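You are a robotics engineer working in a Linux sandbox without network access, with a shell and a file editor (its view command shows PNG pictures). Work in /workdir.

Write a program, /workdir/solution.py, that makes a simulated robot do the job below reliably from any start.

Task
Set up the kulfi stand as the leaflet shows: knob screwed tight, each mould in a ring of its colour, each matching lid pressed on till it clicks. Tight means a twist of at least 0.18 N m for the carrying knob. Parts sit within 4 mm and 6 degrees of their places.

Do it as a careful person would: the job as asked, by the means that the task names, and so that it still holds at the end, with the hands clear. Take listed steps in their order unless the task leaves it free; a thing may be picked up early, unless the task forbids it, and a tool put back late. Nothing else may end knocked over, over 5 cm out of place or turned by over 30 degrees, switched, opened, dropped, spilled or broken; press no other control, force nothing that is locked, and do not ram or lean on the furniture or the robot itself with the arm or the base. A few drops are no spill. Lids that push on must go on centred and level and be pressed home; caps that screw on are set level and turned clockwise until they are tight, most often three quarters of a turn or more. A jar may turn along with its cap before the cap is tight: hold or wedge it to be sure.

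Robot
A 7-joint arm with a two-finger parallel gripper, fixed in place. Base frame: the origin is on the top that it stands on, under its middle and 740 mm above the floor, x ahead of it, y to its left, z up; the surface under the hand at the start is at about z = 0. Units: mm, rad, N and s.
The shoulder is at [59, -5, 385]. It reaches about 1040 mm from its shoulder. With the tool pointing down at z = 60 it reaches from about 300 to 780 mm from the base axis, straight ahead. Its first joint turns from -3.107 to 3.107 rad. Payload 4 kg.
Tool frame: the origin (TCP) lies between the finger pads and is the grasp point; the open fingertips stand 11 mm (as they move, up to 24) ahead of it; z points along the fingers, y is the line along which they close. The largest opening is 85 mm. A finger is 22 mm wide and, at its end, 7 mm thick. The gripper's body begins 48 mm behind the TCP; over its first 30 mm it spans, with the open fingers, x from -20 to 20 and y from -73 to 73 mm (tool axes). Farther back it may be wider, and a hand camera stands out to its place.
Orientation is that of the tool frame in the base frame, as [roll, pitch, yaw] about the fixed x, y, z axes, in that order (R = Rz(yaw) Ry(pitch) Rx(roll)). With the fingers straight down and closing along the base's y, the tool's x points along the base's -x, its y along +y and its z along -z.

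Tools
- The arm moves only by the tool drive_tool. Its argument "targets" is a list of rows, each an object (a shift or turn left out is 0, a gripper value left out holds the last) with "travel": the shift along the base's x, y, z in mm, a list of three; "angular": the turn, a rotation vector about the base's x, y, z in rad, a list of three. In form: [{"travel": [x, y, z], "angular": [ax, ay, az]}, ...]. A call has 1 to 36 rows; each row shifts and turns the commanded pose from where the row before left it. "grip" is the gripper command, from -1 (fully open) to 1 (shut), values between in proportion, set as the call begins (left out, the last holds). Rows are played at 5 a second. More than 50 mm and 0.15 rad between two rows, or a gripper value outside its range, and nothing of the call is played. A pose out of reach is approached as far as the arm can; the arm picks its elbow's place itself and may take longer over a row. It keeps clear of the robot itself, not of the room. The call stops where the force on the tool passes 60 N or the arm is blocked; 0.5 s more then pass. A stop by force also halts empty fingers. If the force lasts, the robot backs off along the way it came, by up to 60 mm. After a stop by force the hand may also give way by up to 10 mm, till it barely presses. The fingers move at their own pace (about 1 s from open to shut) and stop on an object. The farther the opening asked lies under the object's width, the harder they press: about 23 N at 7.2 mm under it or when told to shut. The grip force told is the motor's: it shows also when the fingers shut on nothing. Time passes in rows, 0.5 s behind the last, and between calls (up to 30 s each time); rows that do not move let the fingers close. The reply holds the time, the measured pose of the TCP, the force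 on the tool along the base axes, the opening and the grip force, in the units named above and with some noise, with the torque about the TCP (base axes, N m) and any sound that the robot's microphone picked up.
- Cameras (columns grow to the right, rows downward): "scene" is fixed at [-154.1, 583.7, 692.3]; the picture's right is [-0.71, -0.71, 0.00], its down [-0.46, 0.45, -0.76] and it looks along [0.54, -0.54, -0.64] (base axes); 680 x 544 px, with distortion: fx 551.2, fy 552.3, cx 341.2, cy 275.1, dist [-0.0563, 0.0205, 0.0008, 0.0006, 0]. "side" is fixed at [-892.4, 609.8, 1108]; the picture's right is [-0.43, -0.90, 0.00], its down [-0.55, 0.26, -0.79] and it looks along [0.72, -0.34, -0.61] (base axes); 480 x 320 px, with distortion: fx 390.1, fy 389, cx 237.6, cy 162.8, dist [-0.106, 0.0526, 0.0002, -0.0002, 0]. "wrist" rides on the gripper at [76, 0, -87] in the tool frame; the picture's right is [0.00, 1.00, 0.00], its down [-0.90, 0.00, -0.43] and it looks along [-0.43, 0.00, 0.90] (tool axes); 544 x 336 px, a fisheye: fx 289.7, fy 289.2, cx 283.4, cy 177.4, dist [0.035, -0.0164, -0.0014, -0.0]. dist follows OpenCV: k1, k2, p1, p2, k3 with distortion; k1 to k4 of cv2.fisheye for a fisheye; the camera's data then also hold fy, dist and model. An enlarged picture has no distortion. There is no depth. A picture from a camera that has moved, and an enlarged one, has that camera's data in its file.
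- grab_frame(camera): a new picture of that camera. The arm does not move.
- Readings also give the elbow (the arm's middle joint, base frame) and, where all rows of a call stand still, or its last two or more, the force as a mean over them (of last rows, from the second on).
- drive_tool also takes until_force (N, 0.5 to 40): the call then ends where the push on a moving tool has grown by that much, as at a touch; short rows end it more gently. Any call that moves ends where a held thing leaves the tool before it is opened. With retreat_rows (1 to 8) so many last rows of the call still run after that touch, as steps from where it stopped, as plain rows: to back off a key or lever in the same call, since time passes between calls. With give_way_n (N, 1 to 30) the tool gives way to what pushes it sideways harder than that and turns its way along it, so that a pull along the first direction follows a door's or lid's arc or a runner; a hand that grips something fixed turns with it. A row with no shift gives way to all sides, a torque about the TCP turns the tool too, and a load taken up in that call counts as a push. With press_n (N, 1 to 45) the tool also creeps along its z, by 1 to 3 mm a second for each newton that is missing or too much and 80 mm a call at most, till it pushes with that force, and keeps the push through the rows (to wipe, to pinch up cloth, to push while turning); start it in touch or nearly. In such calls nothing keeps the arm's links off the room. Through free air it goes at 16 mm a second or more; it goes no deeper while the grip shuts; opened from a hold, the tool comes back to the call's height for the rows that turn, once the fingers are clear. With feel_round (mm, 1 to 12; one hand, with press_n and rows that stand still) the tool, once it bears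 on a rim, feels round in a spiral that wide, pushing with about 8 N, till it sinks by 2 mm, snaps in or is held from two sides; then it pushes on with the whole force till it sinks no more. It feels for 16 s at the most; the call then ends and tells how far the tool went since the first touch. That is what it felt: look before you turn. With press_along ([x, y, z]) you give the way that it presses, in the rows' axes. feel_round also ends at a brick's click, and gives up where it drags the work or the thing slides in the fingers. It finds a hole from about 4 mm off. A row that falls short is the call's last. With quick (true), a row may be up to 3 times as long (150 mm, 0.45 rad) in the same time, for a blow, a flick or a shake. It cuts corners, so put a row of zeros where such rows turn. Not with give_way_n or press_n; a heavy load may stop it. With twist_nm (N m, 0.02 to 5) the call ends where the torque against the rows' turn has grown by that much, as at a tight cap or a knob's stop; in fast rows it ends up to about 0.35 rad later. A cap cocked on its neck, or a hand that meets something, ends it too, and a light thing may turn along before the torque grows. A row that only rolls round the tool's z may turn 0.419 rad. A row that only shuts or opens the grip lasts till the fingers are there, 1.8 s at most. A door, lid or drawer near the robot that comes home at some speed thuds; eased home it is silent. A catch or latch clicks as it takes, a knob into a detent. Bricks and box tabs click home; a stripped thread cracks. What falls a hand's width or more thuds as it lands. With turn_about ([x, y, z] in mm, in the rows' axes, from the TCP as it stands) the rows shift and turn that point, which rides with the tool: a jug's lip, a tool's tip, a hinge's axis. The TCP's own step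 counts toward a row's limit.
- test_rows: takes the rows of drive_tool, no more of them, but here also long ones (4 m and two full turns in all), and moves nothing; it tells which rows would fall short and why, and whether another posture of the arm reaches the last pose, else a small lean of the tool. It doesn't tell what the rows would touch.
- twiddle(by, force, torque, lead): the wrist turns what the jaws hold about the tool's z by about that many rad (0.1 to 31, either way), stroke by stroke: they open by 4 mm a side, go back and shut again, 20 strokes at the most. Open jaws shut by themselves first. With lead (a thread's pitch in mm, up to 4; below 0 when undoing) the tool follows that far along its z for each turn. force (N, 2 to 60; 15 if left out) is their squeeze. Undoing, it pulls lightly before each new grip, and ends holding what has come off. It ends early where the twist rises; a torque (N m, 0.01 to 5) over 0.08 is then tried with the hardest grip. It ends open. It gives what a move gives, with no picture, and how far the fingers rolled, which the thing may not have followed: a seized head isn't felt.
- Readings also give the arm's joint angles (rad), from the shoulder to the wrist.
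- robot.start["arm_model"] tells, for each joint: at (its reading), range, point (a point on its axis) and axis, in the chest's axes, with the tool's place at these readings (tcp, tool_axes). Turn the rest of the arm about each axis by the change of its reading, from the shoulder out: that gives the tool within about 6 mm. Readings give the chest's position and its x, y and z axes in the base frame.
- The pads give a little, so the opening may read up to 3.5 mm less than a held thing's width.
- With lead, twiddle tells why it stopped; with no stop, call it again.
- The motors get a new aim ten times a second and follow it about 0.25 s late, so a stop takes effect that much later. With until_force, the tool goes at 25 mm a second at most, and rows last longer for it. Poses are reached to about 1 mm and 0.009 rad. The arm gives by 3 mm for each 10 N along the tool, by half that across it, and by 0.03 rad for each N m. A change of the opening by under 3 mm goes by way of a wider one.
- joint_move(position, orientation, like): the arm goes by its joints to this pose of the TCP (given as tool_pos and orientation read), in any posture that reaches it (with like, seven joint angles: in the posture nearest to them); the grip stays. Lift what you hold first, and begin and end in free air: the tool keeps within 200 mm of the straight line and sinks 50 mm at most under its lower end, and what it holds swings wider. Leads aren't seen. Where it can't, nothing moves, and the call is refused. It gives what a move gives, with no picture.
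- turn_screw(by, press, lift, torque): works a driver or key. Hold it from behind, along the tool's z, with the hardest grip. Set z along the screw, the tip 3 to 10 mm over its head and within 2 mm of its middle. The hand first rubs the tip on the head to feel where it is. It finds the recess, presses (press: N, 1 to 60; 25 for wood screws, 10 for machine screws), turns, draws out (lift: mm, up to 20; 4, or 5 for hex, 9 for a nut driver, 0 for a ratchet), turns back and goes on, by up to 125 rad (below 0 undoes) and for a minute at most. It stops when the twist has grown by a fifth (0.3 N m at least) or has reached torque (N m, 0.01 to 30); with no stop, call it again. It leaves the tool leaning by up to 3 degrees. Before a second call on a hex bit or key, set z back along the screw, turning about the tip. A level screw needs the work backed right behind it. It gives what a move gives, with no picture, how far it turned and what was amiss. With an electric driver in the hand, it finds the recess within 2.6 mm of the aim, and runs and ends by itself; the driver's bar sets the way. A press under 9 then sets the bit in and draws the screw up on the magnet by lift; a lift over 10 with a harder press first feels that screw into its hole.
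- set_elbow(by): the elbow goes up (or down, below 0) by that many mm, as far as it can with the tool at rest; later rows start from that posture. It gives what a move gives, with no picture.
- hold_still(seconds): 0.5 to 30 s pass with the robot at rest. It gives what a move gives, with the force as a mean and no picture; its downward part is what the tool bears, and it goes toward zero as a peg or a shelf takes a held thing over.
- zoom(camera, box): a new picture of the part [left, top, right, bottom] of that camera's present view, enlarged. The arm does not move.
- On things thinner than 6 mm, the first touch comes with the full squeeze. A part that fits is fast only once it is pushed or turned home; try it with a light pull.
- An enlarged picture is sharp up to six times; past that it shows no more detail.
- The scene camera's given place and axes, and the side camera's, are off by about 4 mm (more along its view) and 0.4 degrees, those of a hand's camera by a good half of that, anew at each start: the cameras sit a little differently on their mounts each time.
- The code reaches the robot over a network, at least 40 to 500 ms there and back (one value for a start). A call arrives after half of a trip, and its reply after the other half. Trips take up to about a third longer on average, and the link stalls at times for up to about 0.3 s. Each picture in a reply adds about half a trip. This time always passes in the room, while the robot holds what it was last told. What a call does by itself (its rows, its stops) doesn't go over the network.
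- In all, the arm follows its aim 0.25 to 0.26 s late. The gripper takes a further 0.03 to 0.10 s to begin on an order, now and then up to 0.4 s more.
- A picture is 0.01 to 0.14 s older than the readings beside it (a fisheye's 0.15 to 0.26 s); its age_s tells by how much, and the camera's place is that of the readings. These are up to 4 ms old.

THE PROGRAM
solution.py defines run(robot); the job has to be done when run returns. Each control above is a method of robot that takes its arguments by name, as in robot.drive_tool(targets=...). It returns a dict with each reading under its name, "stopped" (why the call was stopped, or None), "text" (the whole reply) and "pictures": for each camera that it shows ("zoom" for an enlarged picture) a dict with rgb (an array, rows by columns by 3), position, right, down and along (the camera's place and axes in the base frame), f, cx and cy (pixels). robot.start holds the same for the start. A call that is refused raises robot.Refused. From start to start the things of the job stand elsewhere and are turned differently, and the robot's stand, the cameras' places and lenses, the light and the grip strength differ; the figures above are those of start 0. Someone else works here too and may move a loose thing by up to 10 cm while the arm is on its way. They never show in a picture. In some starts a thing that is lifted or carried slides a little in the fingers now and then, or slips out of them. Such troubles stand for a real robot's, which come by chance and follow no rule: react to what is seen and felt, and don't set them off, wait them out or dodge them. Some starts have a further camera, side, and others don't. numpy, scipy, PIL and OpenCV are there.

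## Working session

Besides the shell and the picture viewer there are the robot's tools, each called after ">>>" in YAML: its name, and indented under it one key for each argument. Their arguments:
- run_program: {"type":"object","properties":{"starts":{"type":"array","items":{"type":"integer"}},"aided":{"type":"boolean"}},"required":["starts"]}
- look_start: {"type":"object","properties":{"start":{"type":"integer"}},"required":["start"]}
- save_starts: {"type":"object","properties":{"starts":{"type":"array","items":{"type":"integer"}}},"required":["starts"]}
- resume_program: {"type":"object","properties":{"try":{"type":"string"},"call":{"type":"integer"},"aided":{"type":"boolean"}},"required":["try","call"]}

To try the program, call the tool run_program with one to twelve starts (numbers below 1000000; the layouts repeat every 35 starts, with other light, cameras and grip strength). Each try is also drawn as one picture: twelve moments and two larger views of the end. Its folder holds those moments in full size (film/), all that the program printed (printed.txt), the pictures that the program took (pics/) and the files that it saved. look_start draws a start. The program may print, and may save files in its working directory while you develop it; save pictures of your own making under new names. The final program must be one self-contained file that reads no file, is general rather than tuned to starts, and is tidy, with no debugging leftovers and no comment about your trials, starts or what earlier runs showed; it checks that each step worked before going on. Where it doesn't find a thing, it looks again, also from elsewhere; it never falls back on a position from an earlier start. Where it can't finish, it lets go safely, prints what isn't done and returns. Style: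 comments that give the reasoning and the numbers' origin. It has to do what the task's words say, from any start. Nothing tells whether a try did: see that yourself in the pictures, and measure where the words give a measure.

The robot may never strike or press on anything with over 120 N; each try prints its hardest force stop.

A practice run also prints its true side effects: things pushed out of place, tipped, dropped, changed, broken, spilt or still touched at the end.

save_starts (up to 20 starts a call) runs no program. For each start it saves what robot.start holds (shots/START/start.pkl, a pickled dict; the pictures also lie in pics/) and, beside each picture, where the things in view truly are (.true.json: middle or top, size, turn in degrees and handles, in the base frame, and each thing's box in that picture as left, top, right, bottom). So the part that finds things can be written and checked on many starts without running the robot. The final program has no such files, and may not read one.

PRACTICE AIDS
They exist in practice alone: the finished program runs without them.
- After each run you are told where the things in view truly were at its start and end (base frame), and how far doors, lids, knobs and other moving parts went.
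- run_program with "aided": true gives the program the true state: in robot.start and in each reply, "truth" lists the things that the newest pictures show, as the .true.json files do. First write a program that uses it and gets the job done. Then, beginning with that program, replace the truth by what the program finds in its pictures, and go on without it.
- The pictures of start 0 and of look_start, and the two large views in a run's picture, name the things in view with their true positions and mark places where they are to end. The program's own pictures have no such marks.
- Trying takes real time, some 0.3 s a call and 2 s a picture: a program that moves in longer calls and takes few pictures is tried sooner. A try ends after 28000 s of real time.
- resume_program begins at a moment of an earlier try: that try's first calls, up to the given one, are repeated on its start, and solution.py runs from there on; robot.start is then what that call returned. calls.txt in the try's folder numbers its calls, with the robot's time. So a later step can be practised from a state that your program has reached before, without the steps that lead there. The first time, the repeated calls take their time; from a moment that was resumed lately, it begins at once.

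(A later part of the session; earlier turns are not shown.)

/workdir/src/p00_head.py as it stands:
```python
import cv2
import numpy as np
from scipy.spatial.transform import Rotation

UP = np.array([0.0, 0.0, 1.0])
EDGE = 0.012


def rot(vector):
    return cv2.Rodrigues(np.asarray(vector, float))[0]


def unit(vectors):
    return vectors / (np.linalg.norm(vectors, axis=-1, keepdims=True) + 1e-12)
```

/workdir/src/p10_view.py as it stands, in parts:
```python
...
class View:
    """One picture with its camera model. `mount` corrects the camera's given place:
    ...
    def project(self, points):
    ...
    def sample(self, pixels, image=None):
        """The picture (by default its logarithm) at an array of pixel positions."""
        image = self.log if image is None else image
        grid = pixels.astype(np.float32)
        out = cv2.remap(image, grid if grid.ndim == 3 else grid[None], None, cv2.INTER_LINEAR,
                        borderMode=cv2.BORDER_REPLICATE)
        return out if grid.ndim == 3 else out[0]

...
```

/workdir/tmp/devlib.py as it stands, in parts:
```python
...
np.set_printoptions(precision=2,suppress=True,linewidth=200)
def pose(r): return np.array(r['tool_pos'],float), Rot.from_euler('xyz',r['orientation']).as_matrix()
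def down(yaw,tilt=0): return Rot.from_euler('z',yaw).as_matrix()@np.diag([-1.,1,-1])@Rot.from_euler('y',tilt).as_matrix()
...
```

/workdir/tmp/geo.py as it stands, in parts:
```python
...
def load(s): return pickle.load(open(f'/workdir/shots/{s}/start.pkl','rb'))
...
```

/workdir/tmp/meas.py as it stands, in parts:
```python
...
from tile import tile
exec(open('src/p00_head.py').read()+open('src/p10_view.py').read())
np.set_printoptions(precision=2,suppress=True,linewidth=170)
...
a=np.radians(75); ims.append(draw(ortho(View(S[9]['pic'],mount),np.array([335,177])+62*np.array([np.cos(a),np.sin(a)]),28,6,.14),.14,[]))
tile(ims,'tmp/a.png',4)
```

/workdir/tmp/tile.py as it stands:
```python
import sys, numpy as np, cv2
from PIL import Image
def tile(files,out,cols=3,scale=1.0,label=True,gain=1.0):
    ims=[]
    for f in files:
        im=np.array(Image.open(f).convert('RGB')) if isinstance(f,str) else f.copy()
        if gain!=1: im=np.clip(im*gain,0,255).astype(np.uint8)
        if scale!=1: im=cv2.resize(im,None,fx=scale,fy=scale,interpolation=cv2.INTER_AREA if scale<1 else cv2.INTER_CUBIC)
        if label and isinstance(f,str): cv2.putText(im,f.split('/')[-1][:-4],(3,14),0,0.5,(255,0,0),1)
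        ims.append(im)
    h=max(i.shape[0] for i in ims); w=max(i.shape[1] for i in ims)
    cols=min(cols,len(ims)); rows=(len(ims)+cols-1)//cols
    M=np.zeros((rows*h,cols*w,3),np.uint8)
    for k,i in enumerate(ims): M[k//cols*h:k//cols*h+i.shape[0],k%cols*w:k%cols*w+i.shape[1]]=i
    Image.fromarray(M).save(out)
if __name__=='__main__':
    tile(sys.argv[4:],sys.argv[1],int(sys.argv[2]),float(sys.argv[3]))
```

>>> run_program:
  starts: [14,10,22,13,34,23]
  aided: true

```text
start 14: the program ran to its end; ended at 133 s after 91 calls; force stops 0; side effects: none; picture: runs/012_start14/film.png
truly, at the start (base frame, mm): kulfi stand middle [465.0, -23.0, 44.0], turned -39.0 degrees; spacer tube middle [356.0, -197.0, 18.0], turned 68.0 degrees; ring rack middle [335.0, 177.0, 15.0], turned 75.0 degrees; kulfi mould middle [733.0, -112.0, 40.0], turned 50.0 degrees; kulfi mould middle [813.0, -137.0, 40.0], turned -178.0 degrees; kulfi mould middle [796.0, -34.0, 40.0], turned 173.0 degrees; kulfi mould middle [407.0, -330.0, 40.0], turned 79.0 degrees; kulfi mould middle [554.0, 91.0, 40.0], turned 47.0 degrees; kulfi mould middle [645.0, 31.0, 40.0], turned -32.0 degrees; carrying knob middle [378.0, -127.0, 29.0], turned 62.0 degrees; mould lid middle [646.0, -304.0, 7.0], turned -42.0 degrees; mould lid middle [692.0, -53.0, 7.0], turned 147.0 degrees; mould lid middle [585.0, -140.0, 7.0], turned 0.0 degrees; mould lid middle [556.0, -404.0, 7.0], turned -119.0 degrees; mould lid middle [453.0, -211.0, 7.0], turned -7.0 degrees; mould lid middle [672.0, -207.0, 7.0], turned -70.0 degrees
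truly, at the end (base frame, mm): kulfi stand middle [465.0, -23.0, 44.0], turned -39.0 degrees; spacer tube middle [356.0, -197.0, 18.0], turned 68.0 degrees; ring rack middle [335.0, 177.0, 15.0], turned 75.0 degrees; kulfi mould middle [733.0, -112.0, 40.0], turned 50.0 degrees; kulfi mould middle [813.0, -137.0, 40.0], turned -178.0 degrees; kulfi mould middle [796.0, -34.0, 40.0], turned 173.0 degrees; kulfi mould middle [407.0, -330.0, 40.0], turned 79.0 degrees; kulfi mould middle [554.0, 91.0, 40.0], turned 47.0 degrees; kulfi mould middle [645.0, 31.0, 40.0], turned -32.0 degrees; carrying knob middle [378.0, -127.0, 29.0], turned 62.0 degrees; mould lid middle [646.0, -304.0, 7.0], turned -42.0 degrees; mould lid middle [692.0, -53.0, 7.0], turned 147.0 degrees; mould lid middle [585.0, -140.0, 7.0], turned 0.0 degrees; mould lid middle [556.0, -404.0, 7.0], turned -119.0 degrees; mould lid middle [453.0, -211.0, 7.0], turned -7.0 degrees; mould lid middle [672.0, -207.0, 7.0], turned -70.0 degrees

start 10: the program ran to its end; ended at 28 s after 22 calls; force stops 0; side effects: none; picture: runs/012_start10/film.png
truly, at the start (base frame, mm): kulfi stand middle [217.0, 184.0, 44.0], turned -1.0 degrees; spacer tube middle [374.0, 323.0, 18.0], turned -38.0 degrees; ring rack middle [-9.0, 262.0, 15.0], turned 0.0 degrees; kulfi mould middle [541.0, 164.0, 40.0], turned -156.0 degrees; kulfi mould middle [366.0, 196.0, 40.0], turned -155.0 degrees; kulfi mould middle [470.0, 441.0, 40.0], turned 179.0 degrees; kulfi mould middle [406.0, 396.0, 40.0], turned 57.0 degrees; kulfi mould middle [537.0, 496.0, 40.0], turned 101.0 degrees; kulfi mould middle [467.0, 221.0, 40.0], turned -60.0 degrees; carrying knob middle [22.0, 383.0, 29.0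], turned 174.0 degrees; mould lid middle [489.0, 322.0, 7.0], turned 87.0 degrees; mould lid middle [241.0, 356.0, 7.0], turned 98.0 degrees; mould lid middle [378.0, 117.0, 7.0], turned 22.0 degrees; mould lid middle [490.0, -50.0, 7.0], turned 115.0 degrees; mould lid middle [302.0, 51.0, 7.0], turned -174.0 degrees; mould lid middle [465.0, 73.0, 7.0], turned -4.0 degrees
truly, at the end (base frame, mm): kulfi stand middle [217.0, 184.0, 44.0], turned -1.0 degrees; spacer tube middle [374.0, 323.0, 18.0], turned -38.0 degrees; ring rack middle [-9.0, 262.0, 15.0], turned 0.0 degrees; kulfi mould middle [541.0, 164.0, 40.0], turned -156.0 degrees; kulfi mould middle [366.0, 196.0, 40.0], turned -155.0 degrees; kulfi mould middle [470.0, 441.0, 40.0], turned 179.0 degrees; kulfi mould middle [406.0, 396.0, 40.0], turned 57.0 degrees; kulfi mould middle [537.0, 496.0, 40.0], turned 101.0 degrees; kulfi mould middle [467.0, 221.0, 40.0], turned -60.0 degrees; carrying knob middle [22.0, 383.0, 29.0], turned 174.0 degrees; mould lid middle [489.0, 322.0, 7.0], turned 87.0 degrees; mould lid middle [241.0, 356.0, 7.0], turned 98.0 degrees; mould lid middle [378.0, 117.0, 7.0], turned 22.0 degrees; mould lid middle [490.0, -50.0, 7.0], turned 115.0 degrees; mould lid middle [302.0, 51.0, 7.0], turned -174.0 degrees; mould lid middle [465.0, 73.0, 7.0], turned -4.0 degrees

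start 22: the program ran to its end; ended at 41 s after 22 calls; force stops 0; side effects: pressed on wallx+ with the arm or base; picture: runs/012_start22/film.png
truly, at the start (base frame, mm): kulfi stand middle [502.0, -85.0, 44.0], turned -45.0 degrees; spacer tube middle [846.0, -151.0, 18.0], turned 24.0 degrees; ring rack middle [368.0, 121.0, 15.0], turned 74.0 degrees; kulfi mould middle [644.0, -174.0, 40.0], turned 115.0 degrees; kulfi mould middle [709.0, -116.0, 40.0], turned -37.0 degrees; kulfi mould middle [586.0, 64.0, 40.0], turned 36.0 degrees; kulfi mould middle [790.0, -95.0, 40.0], turned -166.0 degrees; kulfi mould middle [918.0, -126.0, 40.0], turned -83.0 degrees; kulfi mould middle [668.0, 1.0, 40.0], turned -145.0 degrees; carrying knob middle [667.0, -272.0, 29.0], turned 17.0 degrees; mould lid middle [825.0, -221.0, 7.0], turned -126.0 degrees; mould lid middle [392.0, -220.0, 7.0], turned 15.0 degrees; mould lid middle [494.0, -395.0, 7.0], turned -48.0 degrees; mould lid middle [585.0, -249.0, 7.0], turned -134.0 degrees; mould lid middle [551.0, -314.0, 7.0], turned -17.0 degrees; mould lid middle [686.0, -350.0, 7.0], turned 131.0 degrees
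truly, at the end (base frame, mm): kulfi stand middle [502.0, -85.0, 44.0], turned -45.0 degrees; spacer tube middle [846.0, -151.0, 18.0], turned 24.0 degrees; ring rack middle [368.0, 121.0, 15.0], turned 74.0 degrees; kulfi mould middle [644.0, -174.0, 40.0], turned 115.0 degrees; kulfi mould middle [709.0, -116.0, 40.0], turned -37.0 degrees; kulfi mould middle [586.0, 64.0, 40.0], turned 36.0 degrees; kulfi mould middle [790.0, -95.0, 40.0], turned -166.0 degrees; kulfi mould middle [918.0, -126.0, 40.0], turned -83.0 degrees; kulfi mould middle [668.0, 1.0, 40.0], turned -145.0 degrees; carrying knob middle [667.0, -272.0, 29.0], turned 17.0 degrees; mould lid middle [825.0, -221.0, 7.0], turned -126.0 degrees; mould lid middle [392.0, -220.0, 7.0], turned 15.0 degrees; mould lid middle [494.0, -395.0, 7.0], turned -48.0 degrees; mould lid middle [585.0, -249.0, 7.0], turned -134.0 degrees; mould lid middle [551.0, -314.0, 7.0], turned -17.0 degrees; mould lid middle [686.0, -350.0, 7.0], turned 131.0 degrees

start 13: the program ran to its end; ended at 37 s after 22 calls; force stops 0; side effects: none; picture: runs/012_start13/film.png
truly, at the start (base frame, mm): kulfi stand middle [345.0, -69.0, 44.0], turned -35.0 degrees; spacer tube middle [154.0, -141.0, 18.0], turned 170.0 degrees; ring rack middle [248.0, 175.0, 15.0], turned 16.0 degrees; kulfi mould middle [810.0, -43.0, 40.0], turned 114.0 degrees; kulfi mould middle [374.0, -453.0, 40.0], turned 165.0 degrees; kulfi mould middle [450.0, 94.0, 40.0], turned 140.0 degrees; kulfi mould middle [204.0, -252.0, 40.0], turned -36.0 degrees; kulfi mould middle [571.0, -58.0, 40.0], turned -112.0 degrees; kulfi mould middle [617.0, -112.0, 40.0], turned -28.0 degrees; carrying knob middle [537.0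, -163.0, 29.0], turned -158.0 degrees; mould lid middle [717.0, -51.0, 7.0], turned -40.0 degrees; mould lid middle [539.0, -256.0, 7.0], turned -78.0 degrees; mould lid middle [644.0, -212.0, 7.0], turned 169.0 degrees; mould lid middle [469.0, -377.0, 7.0], turned -59.0 degrees; mould lid middle [418.0, -204.0, 7.0], turned -36.0 degrees; mould lid middle [316.0, -290.0, 7.0], turned -112.0 degrees
truly, at the end (base frame, mm): kulfi stand middle [345.0, -69.0, 44.0], turned -35.0 degrees; spacer tube middle [154.0, -141.0, 18.0], turned 170.0 degrees; ring rack middle [248.0, 175.0, 15.0], turned 16.0 degrees; kulfi mould middle [810.0, -43.0, 40.0], turned 114.0 degrees; kulfi mould middle [374.0, -453.0, 40.0], turned 165.0 degrees; kulfi mould middle [450.0, 94.0, 40.0], turned 140.0 degrees; kulfi mould middle [204.0, -252.0, 40.0], turned -36.0 degrees; kulfi mould middle [571.0, -58.0, 40.0], turned -112.0 degrees; kulfi mould middle [617.0, -112.0, 40.0], turned -28.0 degrees; carrying knob middle [537.0, -163.0, 29.0], turned -158.0 degrees; mould lid middle [717.0, -51.0, 7.0], turned -40.0 degrees; mould lid middle [539.0, -256.0, 7.0], turned -78.0 degrees; mould lid middle [644.0, -212.0, 7.0], turned 169.0 degrees; mould lid middle [469.0, -377.0, 7.0], turned -59.0 degrees; mould lid middle [418.0, -204.0, 7.0], turned -36.0 degrees; mould lid middle [316.0, -290.0, 7.0], turned -112.0 degrees

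start 34: the program ran to its end; ended at 34 s after 22 calls; force stops 0; side effects: none; picture: runs/012_start34/film.png
truly, at the start (base frame, mm): kulfi stand middle [293.0, -263.0, 44.0], turned -91.0 degrees; spacer tube middle [449.0, -213.0, 18.0], turned 58.0 degrees; ring rack middle [295.0, -3.0, 15.0], turned -56.0 degrees; kulfi mould middle [377.0, -572.0, 40.0], turned -145.0 degrees; kulfi mould middle [339.0, -483.0, 40.0], turned -18.0 degrees; kulfi mould middle [201.0, -517.0, 40.0], turned -69.0 degrees; kulfi mould middle [471.0, -321.0, 40.0], turned -158.0 degrees; kulfi mould middle [449.0, -531.0, 40.0], turned -39.0 degrees; kulfi mould middle [321.0, -405.0, 40.0], turned 176.0 degrees; carrying knob middle [215.0, -421.0, 29.0], turned -81.0 degrees; mould lid middle [40.0, -339.0, 7.0], turned -71.0 degrees; mould lid middle [115.0, -449.0, 7.0], turned 66.0 degrees; mould lid middle [270.0, -488.0, 7.0], turned -84.0 degrees; mould lid middle [296.0, -598.0, 7.0], turned 25.0 degrees; mould lid middle [558.0, -466.0, 7.0], turned -126.0 degrees; mould lid middle [85.0, -231.0, 7.0], turned 166.0 degrees
truly, at the end (base frame, mm): kulfi stand middle [293.0, -263.0, 44.0], turned -91.0 degrees; spacer tube middle [449.0, -213.0, 18.0], turned 58.0 degrees; ring rack middle [295.0, -3.0, 15.0], turned -56.0 degrees; kulfi mould middle [377.0, -572.0, 40.0], turned -145.0 degrees; kulfi mould middle [339.0, -483.0, 40.0], turned -18.0 degrees; kulfi mould middle [201.0, -517.0, 40.0], turned -69.0 degrees; kulfi mould middle [471.0, -321.0, 40.0], turned -158.0 degrees; kulfi mould middle [449.0, -531.0, 40.0], turned -39.0 degrees; kulfi mould middle [321.0, -405.0, 40.0], turned 176.0 degrees; carrying knob middle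 [215.0, -421.0, 29.0], turned -81.0 degrees; mould lid middle [40.0, -339.0, 7.0], turned -71.0 degrees; mould lid middle [115.0, -449.0, 7.0], turned 66.0 degrees; mould lid middle [270.0, -488.0, 7.0], turned -84.0 degrees; mould lid middle [296.0, -598.0, 7.0], turned 25.0 degrees; mould lid middle [558.0, -466.0, 7.0], turned -126.0 degrees; mould lid middle [85.0, -231.0, 7.0], turned 166.0 degrees

start 23: the program ran to its end; ended at 44 s after 22 calls; force stops 0; side effects: none; picture: runs/012_start23/film.png
truly, at the start (base frame, mm): kulfi stand middle [296.0, -244.0, 44.0], turned -55.0 degrees; spacer tube middle [767.0, -25.0, 18.0], turned -116.0 degrees; ring rack middle [298.0, 87.0, 15.0], turned -13.0 degrees; kulfi mould middle [676.0, -250.0, 40.0], turned -109.0 degrees; kulfi mould middle [725.0, -171.0, 40.0], turned 95.0 degrees; kulfi mould middle [399.0, -76.0, 40.0], turned -127.0 degrees; kulfi mould middle [674.0, -65.0, 40.0], turned 99.0 degrees; kulfi mould middle [551.0, -149.0, 40.0], turned -154.0 degrees; kulfi mould middle [508.0, -60.0, 40.0], turned 101.0 degrees; carrying knob middle [448.0, -174.0, 29.0], turned -17.0 degrees; mould lid middle [433.0, -507.0, 7.0], turned -146.0 degrees; mould lid middle [474.0, -278.0, 7.0], turned -120.0 degrees; mould lid middle [418.0, -374.0, 7.0], turned -123.0 degrees; mould lid middle [512.0, -406.0, 7.0], turned -49.0 degrees; mould lid middle [463.0, 19.0, 7.0], turned 158.0 degrees; mould lid middle [577.0, -223.0, 7.0], turned 53.0 degrees
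truly, at the end (base frame, mm): kulfi stand middle [296.0, -244.0, 44.0], turned -55.0 degrees; spacer tube middle [767.0, -25.0, 18.0], turned -116.0 degrees; ring rack middle [298.0, 87.0, 15.0], turned -13.0 degrees; kulfi mould middle [676.0, -250.0, 40.0], turned -109.0 degrees; kulfi mould middle [725.0, -171.0, 40.0], turned 95.0 degrees; kulfi mould middle [399.0, -76.0, 40.0], turned -127.0 degrees; kulfi mould middle [674.0, -65.0, 40.0], turned 99.0 degrees; kulfi mould middle [551.0, -149.0, 40.0], turned -154.0 degrees; kulfi mould middle [508.0, -60.0, 40.0], turned 101.0 degrees; carrying knob middle [448.0, -174.0, 29.0], turned -17.0 degrees; mould lid middle [433.0, -507.0, 7.0], turned -146.0 degrees; mould lid middle [474.0, -278.0, 7.0], turned -120.0 degrees; mould lid middle [418.0, -374.0, 7.0], turned -123.0 degrees; mould lid middle [512.0, -406.0, 7.0], turned -49.0 degrees; mould lid middle [463.0, 19.0, 7.0], turned 158.0 degrees; mould lid middle [577.0, -223.0, 7.0], turned 53.0 degrees
```

```bash
cd /workdir; ls runs | tail -6; grep -h '^jm' runs/012*/log.txt | sed -E 's/ p \[.* q / q /'; cat > tmp/hand.py <<'EOF'
import sys,pickle,glob; sys.path.insert(0,'tmp')
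from tile import tile
exec(open('src/p00_head.py').read()+open('src/p10_view.py').read())
S=[s for s in pickle.load(open('runs/012_start14/shots.pkl','rb')) if s['tag']=='hand']
ims=[]
for i,s in enumerate(S):
    if i==3: continue
    V=View(s['pic']); p=np.array(s['state']['tool_pos']); R=Rotation.from_euler('xyz',s['state']['orientation']).as_matrix()
    res=.5; U,W=np.meshgrid(np.arange(-120,120,res),np.arange(-240,50,res))
    X=p+U[...,None]*R[:,0 if i<2 else 1]+W[...,None]*R[:,2]
    im=V.sample(V.project(X),V.rgb); im=(255*(im/255.)**0.5).astype(np.uint8)
    for u in range(-120,120,20): cv2.line(im,(int((u+120)/res),0),(int((u+120)/res),im.shape[0]),(255,0,0) if u==0 else (0,160,255),1); cv2.putText(im,str(u),(int((u+120)/res),im.shape[0]-5),0,.35,(255,0,0))
    for w in range(-240,50,20): cv2.line(im,(0,int((w+240)/res)),(im.shape[1],int((w+240)/res)),(255,0,0) if w==0 else (0,160,255),1); cv2.putText(im,str(w),(0,int((w+240)/res)),0,.35,(255,0,0))
    ims.append(im); print(s['state']['opening'],((V.eye-p)@R).round())
tile(ims,'tmp/a.png',4)
EOF
python3 tmp/hand.py
```

```text
012_start10
012_start13
012_start14
012_start22
012_start23
012_start34
jm t 9.5 q [-0.047, -0.056, -0.073, 2.035, -0.012, 0.915, 0.012]   
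jm t 9.0 q [-0.855, -0.01, 0.11, 1.993, -0.047, 0.913, 0.183]   
jm t 10.2 q [-0.803, -0.026, -0.084, 2.007, -0.044, 0.913, 0.152]   
jm t 9.7 q [-0.887, -0.014, -0.014, 1.997, -0.047, 0.915, 0.171]   
jm t 10.4 q [-0.831, 0.017, 0.403, 1.965, -0.068, 0.922, 0.218]   
jm t 6.9 q [-1.632, 0.072, -0.04, 1.908, -0.054, 0.915, 0.213]   
85.0 [   0.  418. -313.]
40.4 [   0.  418. -313.]
84.7 [-418.   -0. -312.]
40.3 [-418.   -0. -312.]
```

View /workdir/tmp/a.png

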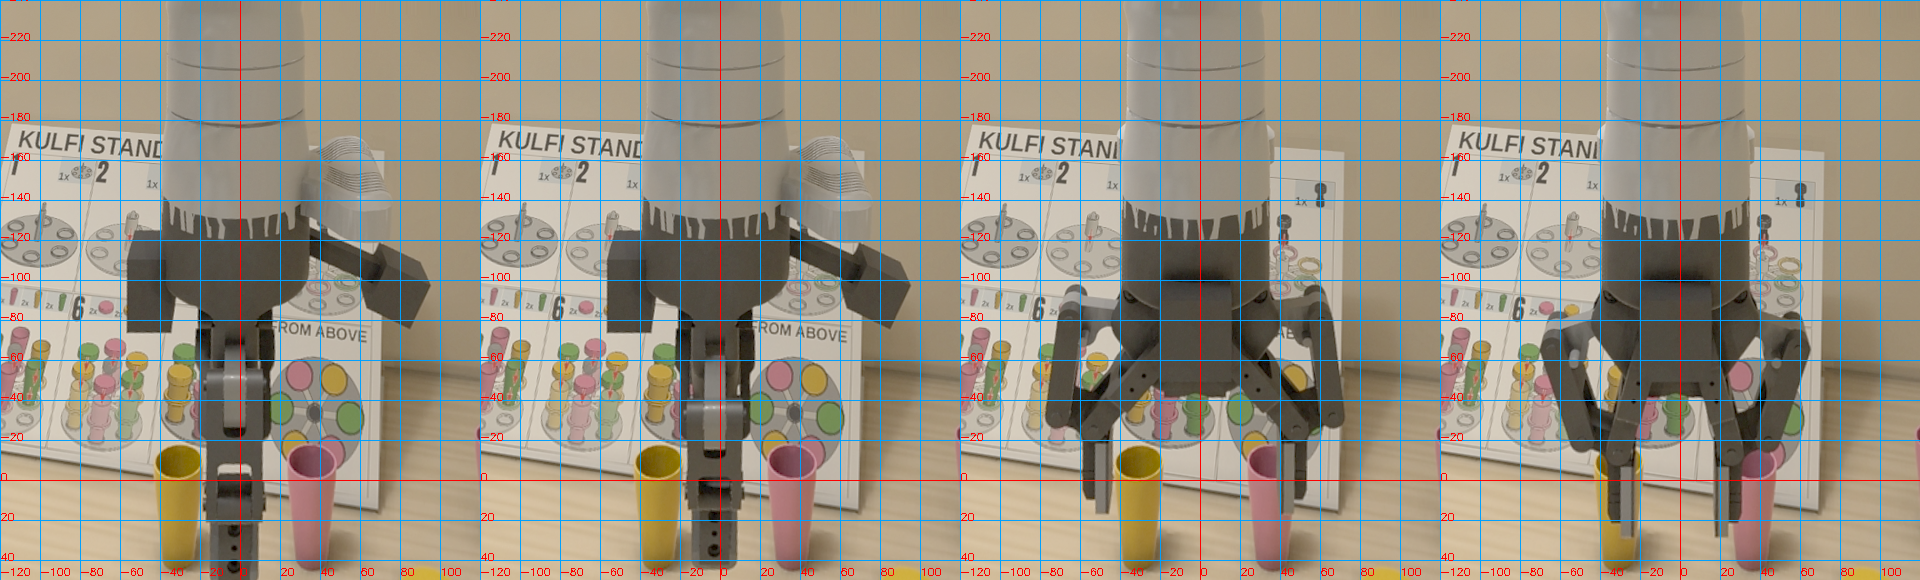

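```bash
cd /workdir && ls . src tmp runs && cat src/p00_head.py src/p10_view.py
```

```text
.:
pics
runs
shots
solution.py
src
start0
tmp

runs:
003_start0
004_start14
005_start14
006_start14
007_start14
008_start14
009_start14
010_start14
011_start10
011_start22
011_start8
012_start10
012_start13
012_start14
012_start22
012_start23
012_start34

src:
p00_head.py
p10_view.py

tmp:
a.png
b.png
devlib.py
exp.py
geo.py
hand.py
lg.sh
m0.png
m1.png
m2.png
meas.py
mont.py
mount14.npy
sh.py
tile.py
import cv2
import numpy as np
from scipy.spatial.transform import Rotation

UP = np.array([0.0, 0.0, 1.0])
EDGE = 0.012


def rot(vector):
    return cv2.Rodrigues(np.asarray(vector, float))[0]


def unit(vectors):
    return vectors / (np.linalg.norm(vectors, axis=-1, keepdims=True) + 1e-12)

# ---------------------------------------------------------------- pictures

class View:
    """One picture with its camera model. `mount` corrects the camera's given place:
    a shift (mm) and a turn (rad), both in the camera's own axes."""

    def __init__(self, picture, mount=None):
        self.rgb = picture["rgb"]
        self.given = (np.array(picture["position"], float),
                      np.array([picture[k] for k in ("right", "down", "along")], float))
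        self.f = np.array([picture["f"], picture.get("fy", picture["f"])])
        self.c = np.array([picture["cx"], picture["cy"]])
        self.model, self.dist = picture.get("model"), picture.get("dist")
        self.remount(np.zeros(6) if mount is None else mount)
        # Logarithms make an edge as strong in shadow as in light; the offset tames dark grain.
        self.log = cv2.GaussianBlur(np.log(self.rgb.astype(np.float32) + 14), (0, 0), 0.6)
        self.hand = None    # (TCP, tool axes, opening) for a picture of the hand's camera

    def remount(self, mount):
        position, axes = self.given
        self.eye = position + mount[:3] @ axes
        self.axes = rot(mount[3:]).T @ axes

    def project(self, points):
        q = (points - self.eye) @ self.axes.T
        x, y, z = q[..., 0], q[..., 1], q[..., 2]
        if self.model == "fisheye":
            r = np.hypot(x, y) + 1e-9
            t = np.minimum(np.arctan2(r, z), 1.5)
            k, t2 = self.dist, t * t
            gain = t * (1 + t2 * (k[0] + t2 * (k[1] + t2 * (k[2] + t2 * k[3])))) / r
            a, b = x * gain, y * gain
        else:
            z = np.maximum(z, 1e-3)
            a, b = x / z, y / z
            if self.model:
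                k1, k2, p1, p2, k3 = self.dist
                r2 = np.minimum(a * a + b * b, 3.0)
                gain = 1 + r2 * (k1 + r2 * (k2 + r2 * k3))
                a, b = a * (gain + 2 * p1 * b) + p2 * (r2 + 2 * a * a), \
                    b * (gain + 2 * p2 * a) + p1 * (r2 + 2 * b * b)
        return np.clip(np.stack([a, b], -1) * self.f + self.c, -1e4, 1e4)

    def inside(self, pixels, margin=3):
        height, width = self.rgb.shape[:2]
        return np.all((pixels > margin) & (pixels < np.array([width, height]) - 1 - margin), -1)

    def sample(self, pixels, image=None):
        """The picture (by default its logarithm) at an array of pixel positions."""
        image = self.log if image is None else image
        grid = pixels.astype(np.float32)
        out = cv2.remap(image, grid if grid.ndim == 3 else grid[None], None, cv2.INTER_LINEAR,
                        borderMode=cv2.BORDER_REPLICATE)
        return out if grid.ndim == 3 else out[0]

    def behind_fingers(self, points):
        """Which points the fingers hide: the line of sight passes through one of their boxes."""
        hidden = np.zeros(points.shape[:-1], bool)
        if self.hand is not None:
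            tcp, axes, opening = self.hand
            eye = (self.eye - tcp) @ axes
            sight = (points - tcp) @ axes - eye
            sight[np.abs(sight) < 1e-6] = 1e-6
            for low, high in finger_boxes(opening):
                t0, t1 = (low - 1.5 - eye) / sight, (high + 1.5 - eye) / sight
                enter, leave = np.minimum(t0, t1).max(-1), np.maximum(t0, t1).min(-1)
                hidden |= (enter < leave) & (enter < 1) & (leave > 0)
        return hidden

    def sees(self, points):
        return self.inside(self.project(points)) & ~self.behind_fingers(points)

    def match(self, points, tangents, reach):
        """Looks for an edge up to `reach` mm across each model point. Returns the pixels found,
        the normals, the edge strengths (log contrast per pixel) and the pixels per mm."""
        pixels = self.project(points)
        along = unit(self.project(points + 0.2 * tangents) - pixels)
        normal = np.stack([-along[:, 1], along[:, 0]], -1)
        scale = self.f[0] / np.linalg.norm(points - self.eye, axis=1)
        span = np.maximum(reach * scale, 1.5)
        n = int(np.clip(np.ceil(span.max() * 1.5), 4, 40))
        steps = np.linspace(-1, 1, 2 * n + 1)
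        line = pixels[:, None] + normal[:, None] * (span[:, None] * steps)[..., None]
        # Colour difference across the edge, averaged over three places along it.
        slope = sum(self.sample(line + (0.75 * normal + s * along)[:, None])
                    - self.sample(line + (s * along - 0.75 * normal)[:, None]) for s in (-1.2, 0, 1.2))
        strength = np.sqrt((slope ** 2).mean(-1)) / 4.5
        peak = np.zeros_like(strength)
        peak[:, 1:-1] = (strength[:, 1:-1] >= strength[:, :-2]) & (strength[:, 1:-1] > strength[:, 2:])
        # The square root and the bell let a near, weaker edge win over a far, stronger one.
        best = np.clip((peak * np.sqrt(strength) * np.exp(-steps ** 2)).argmax(1), 1, 2 * n - 1)
        row = np.arange(len(points))
        a, b, c = (strength[row, best + k] for k in (-1, 0, 1))
        between = np.clip((a - c) / np.minimum(2 * (a - 2 * b + c), -1e-9), -0.5, 0.5)
        found = pixels + normal * (span * (best + between - n) / n)[:, None]
        return found, normal, b * peak[row, best], scale


def fit(views, model, guess, prior, reaches, remount=False):
    """Pulls a model's edges onto the pictures' edges.

    model(values, eye) gives (points, tangents, visible) of its edges; `prior` is how far each
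    value is expected to be from the guess. With `remount`, the last six values are the camera's
    mount. Returns the values and the share of visible edge points that lie on an edge."""
    guess, prior = np.array(guess, float), np.array(prior, float)
    values, share = guess.copy(), 0.0

    def misfits(values, matches):
        out = []
        for view, (keep, found, normal, scale) in zip(views, matches):
            if remount:
                view.remount(values[-6:])
            out.append(((view.project(model(values, view.eye)[0][keep]) - found) * normal).sum(1) / scale)
        return np.concatenate(out)

    for reach in reaches:
        matches, strengths = [], []
        for view in views:
            if remount:
                view.remount(values[-6:])
            points, tangents, visible = model(values, view.eye)
            keep = visible & view.sees(points)
            if keep.sum() < 10:
                return values, 0.0
            found, normal, strength, scale = view.match(points[keep], tangents[keep], reach)
            matches.append((keep, found, normal, scale))
            strengths.append(strength)
        strength = np.concatenate(strengths)
        # An edge is placed to about half a pixel, and the models hold to about a quarter mm.
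        noise = np.hypot(0.5 / np.concatenate([m[3] for m in matches]), 0.25)
        misfit = misfits(values, matches)
        jacobian = np.stack([(misfits(values + 1e-3 * step, matches) - misfit) / 1e-3
                             for step in np.diag(prior)], 1)
        move = np.zeros(len(values))
        for _ in range(4):
            left = misfit + jacobian @ move
            weight = np.clip(strength / EDGE - 0.5, 0, 1) / (1 + (left / np.hypot(noise, 0.3 * reach)) ** 2) ** 2
            # Neighbouring points share their errors, so four count as one.
            weighted = jacobian.T * (weight / noise ** 2 / 4)
            move = -np.linalg.solve(weighted @ jacobian + np.eye(len(values)),
                                    weighted @ misfit + (values - guess) / prior)
        values = values + move * prior
        share = np.mean((strength > EDGE) & (np.abs(misfit + jacobian @ move) < 1.5 * noise))
    if remount:
        for view in views:
            view.remount(values[-6:])
    return values, share
```

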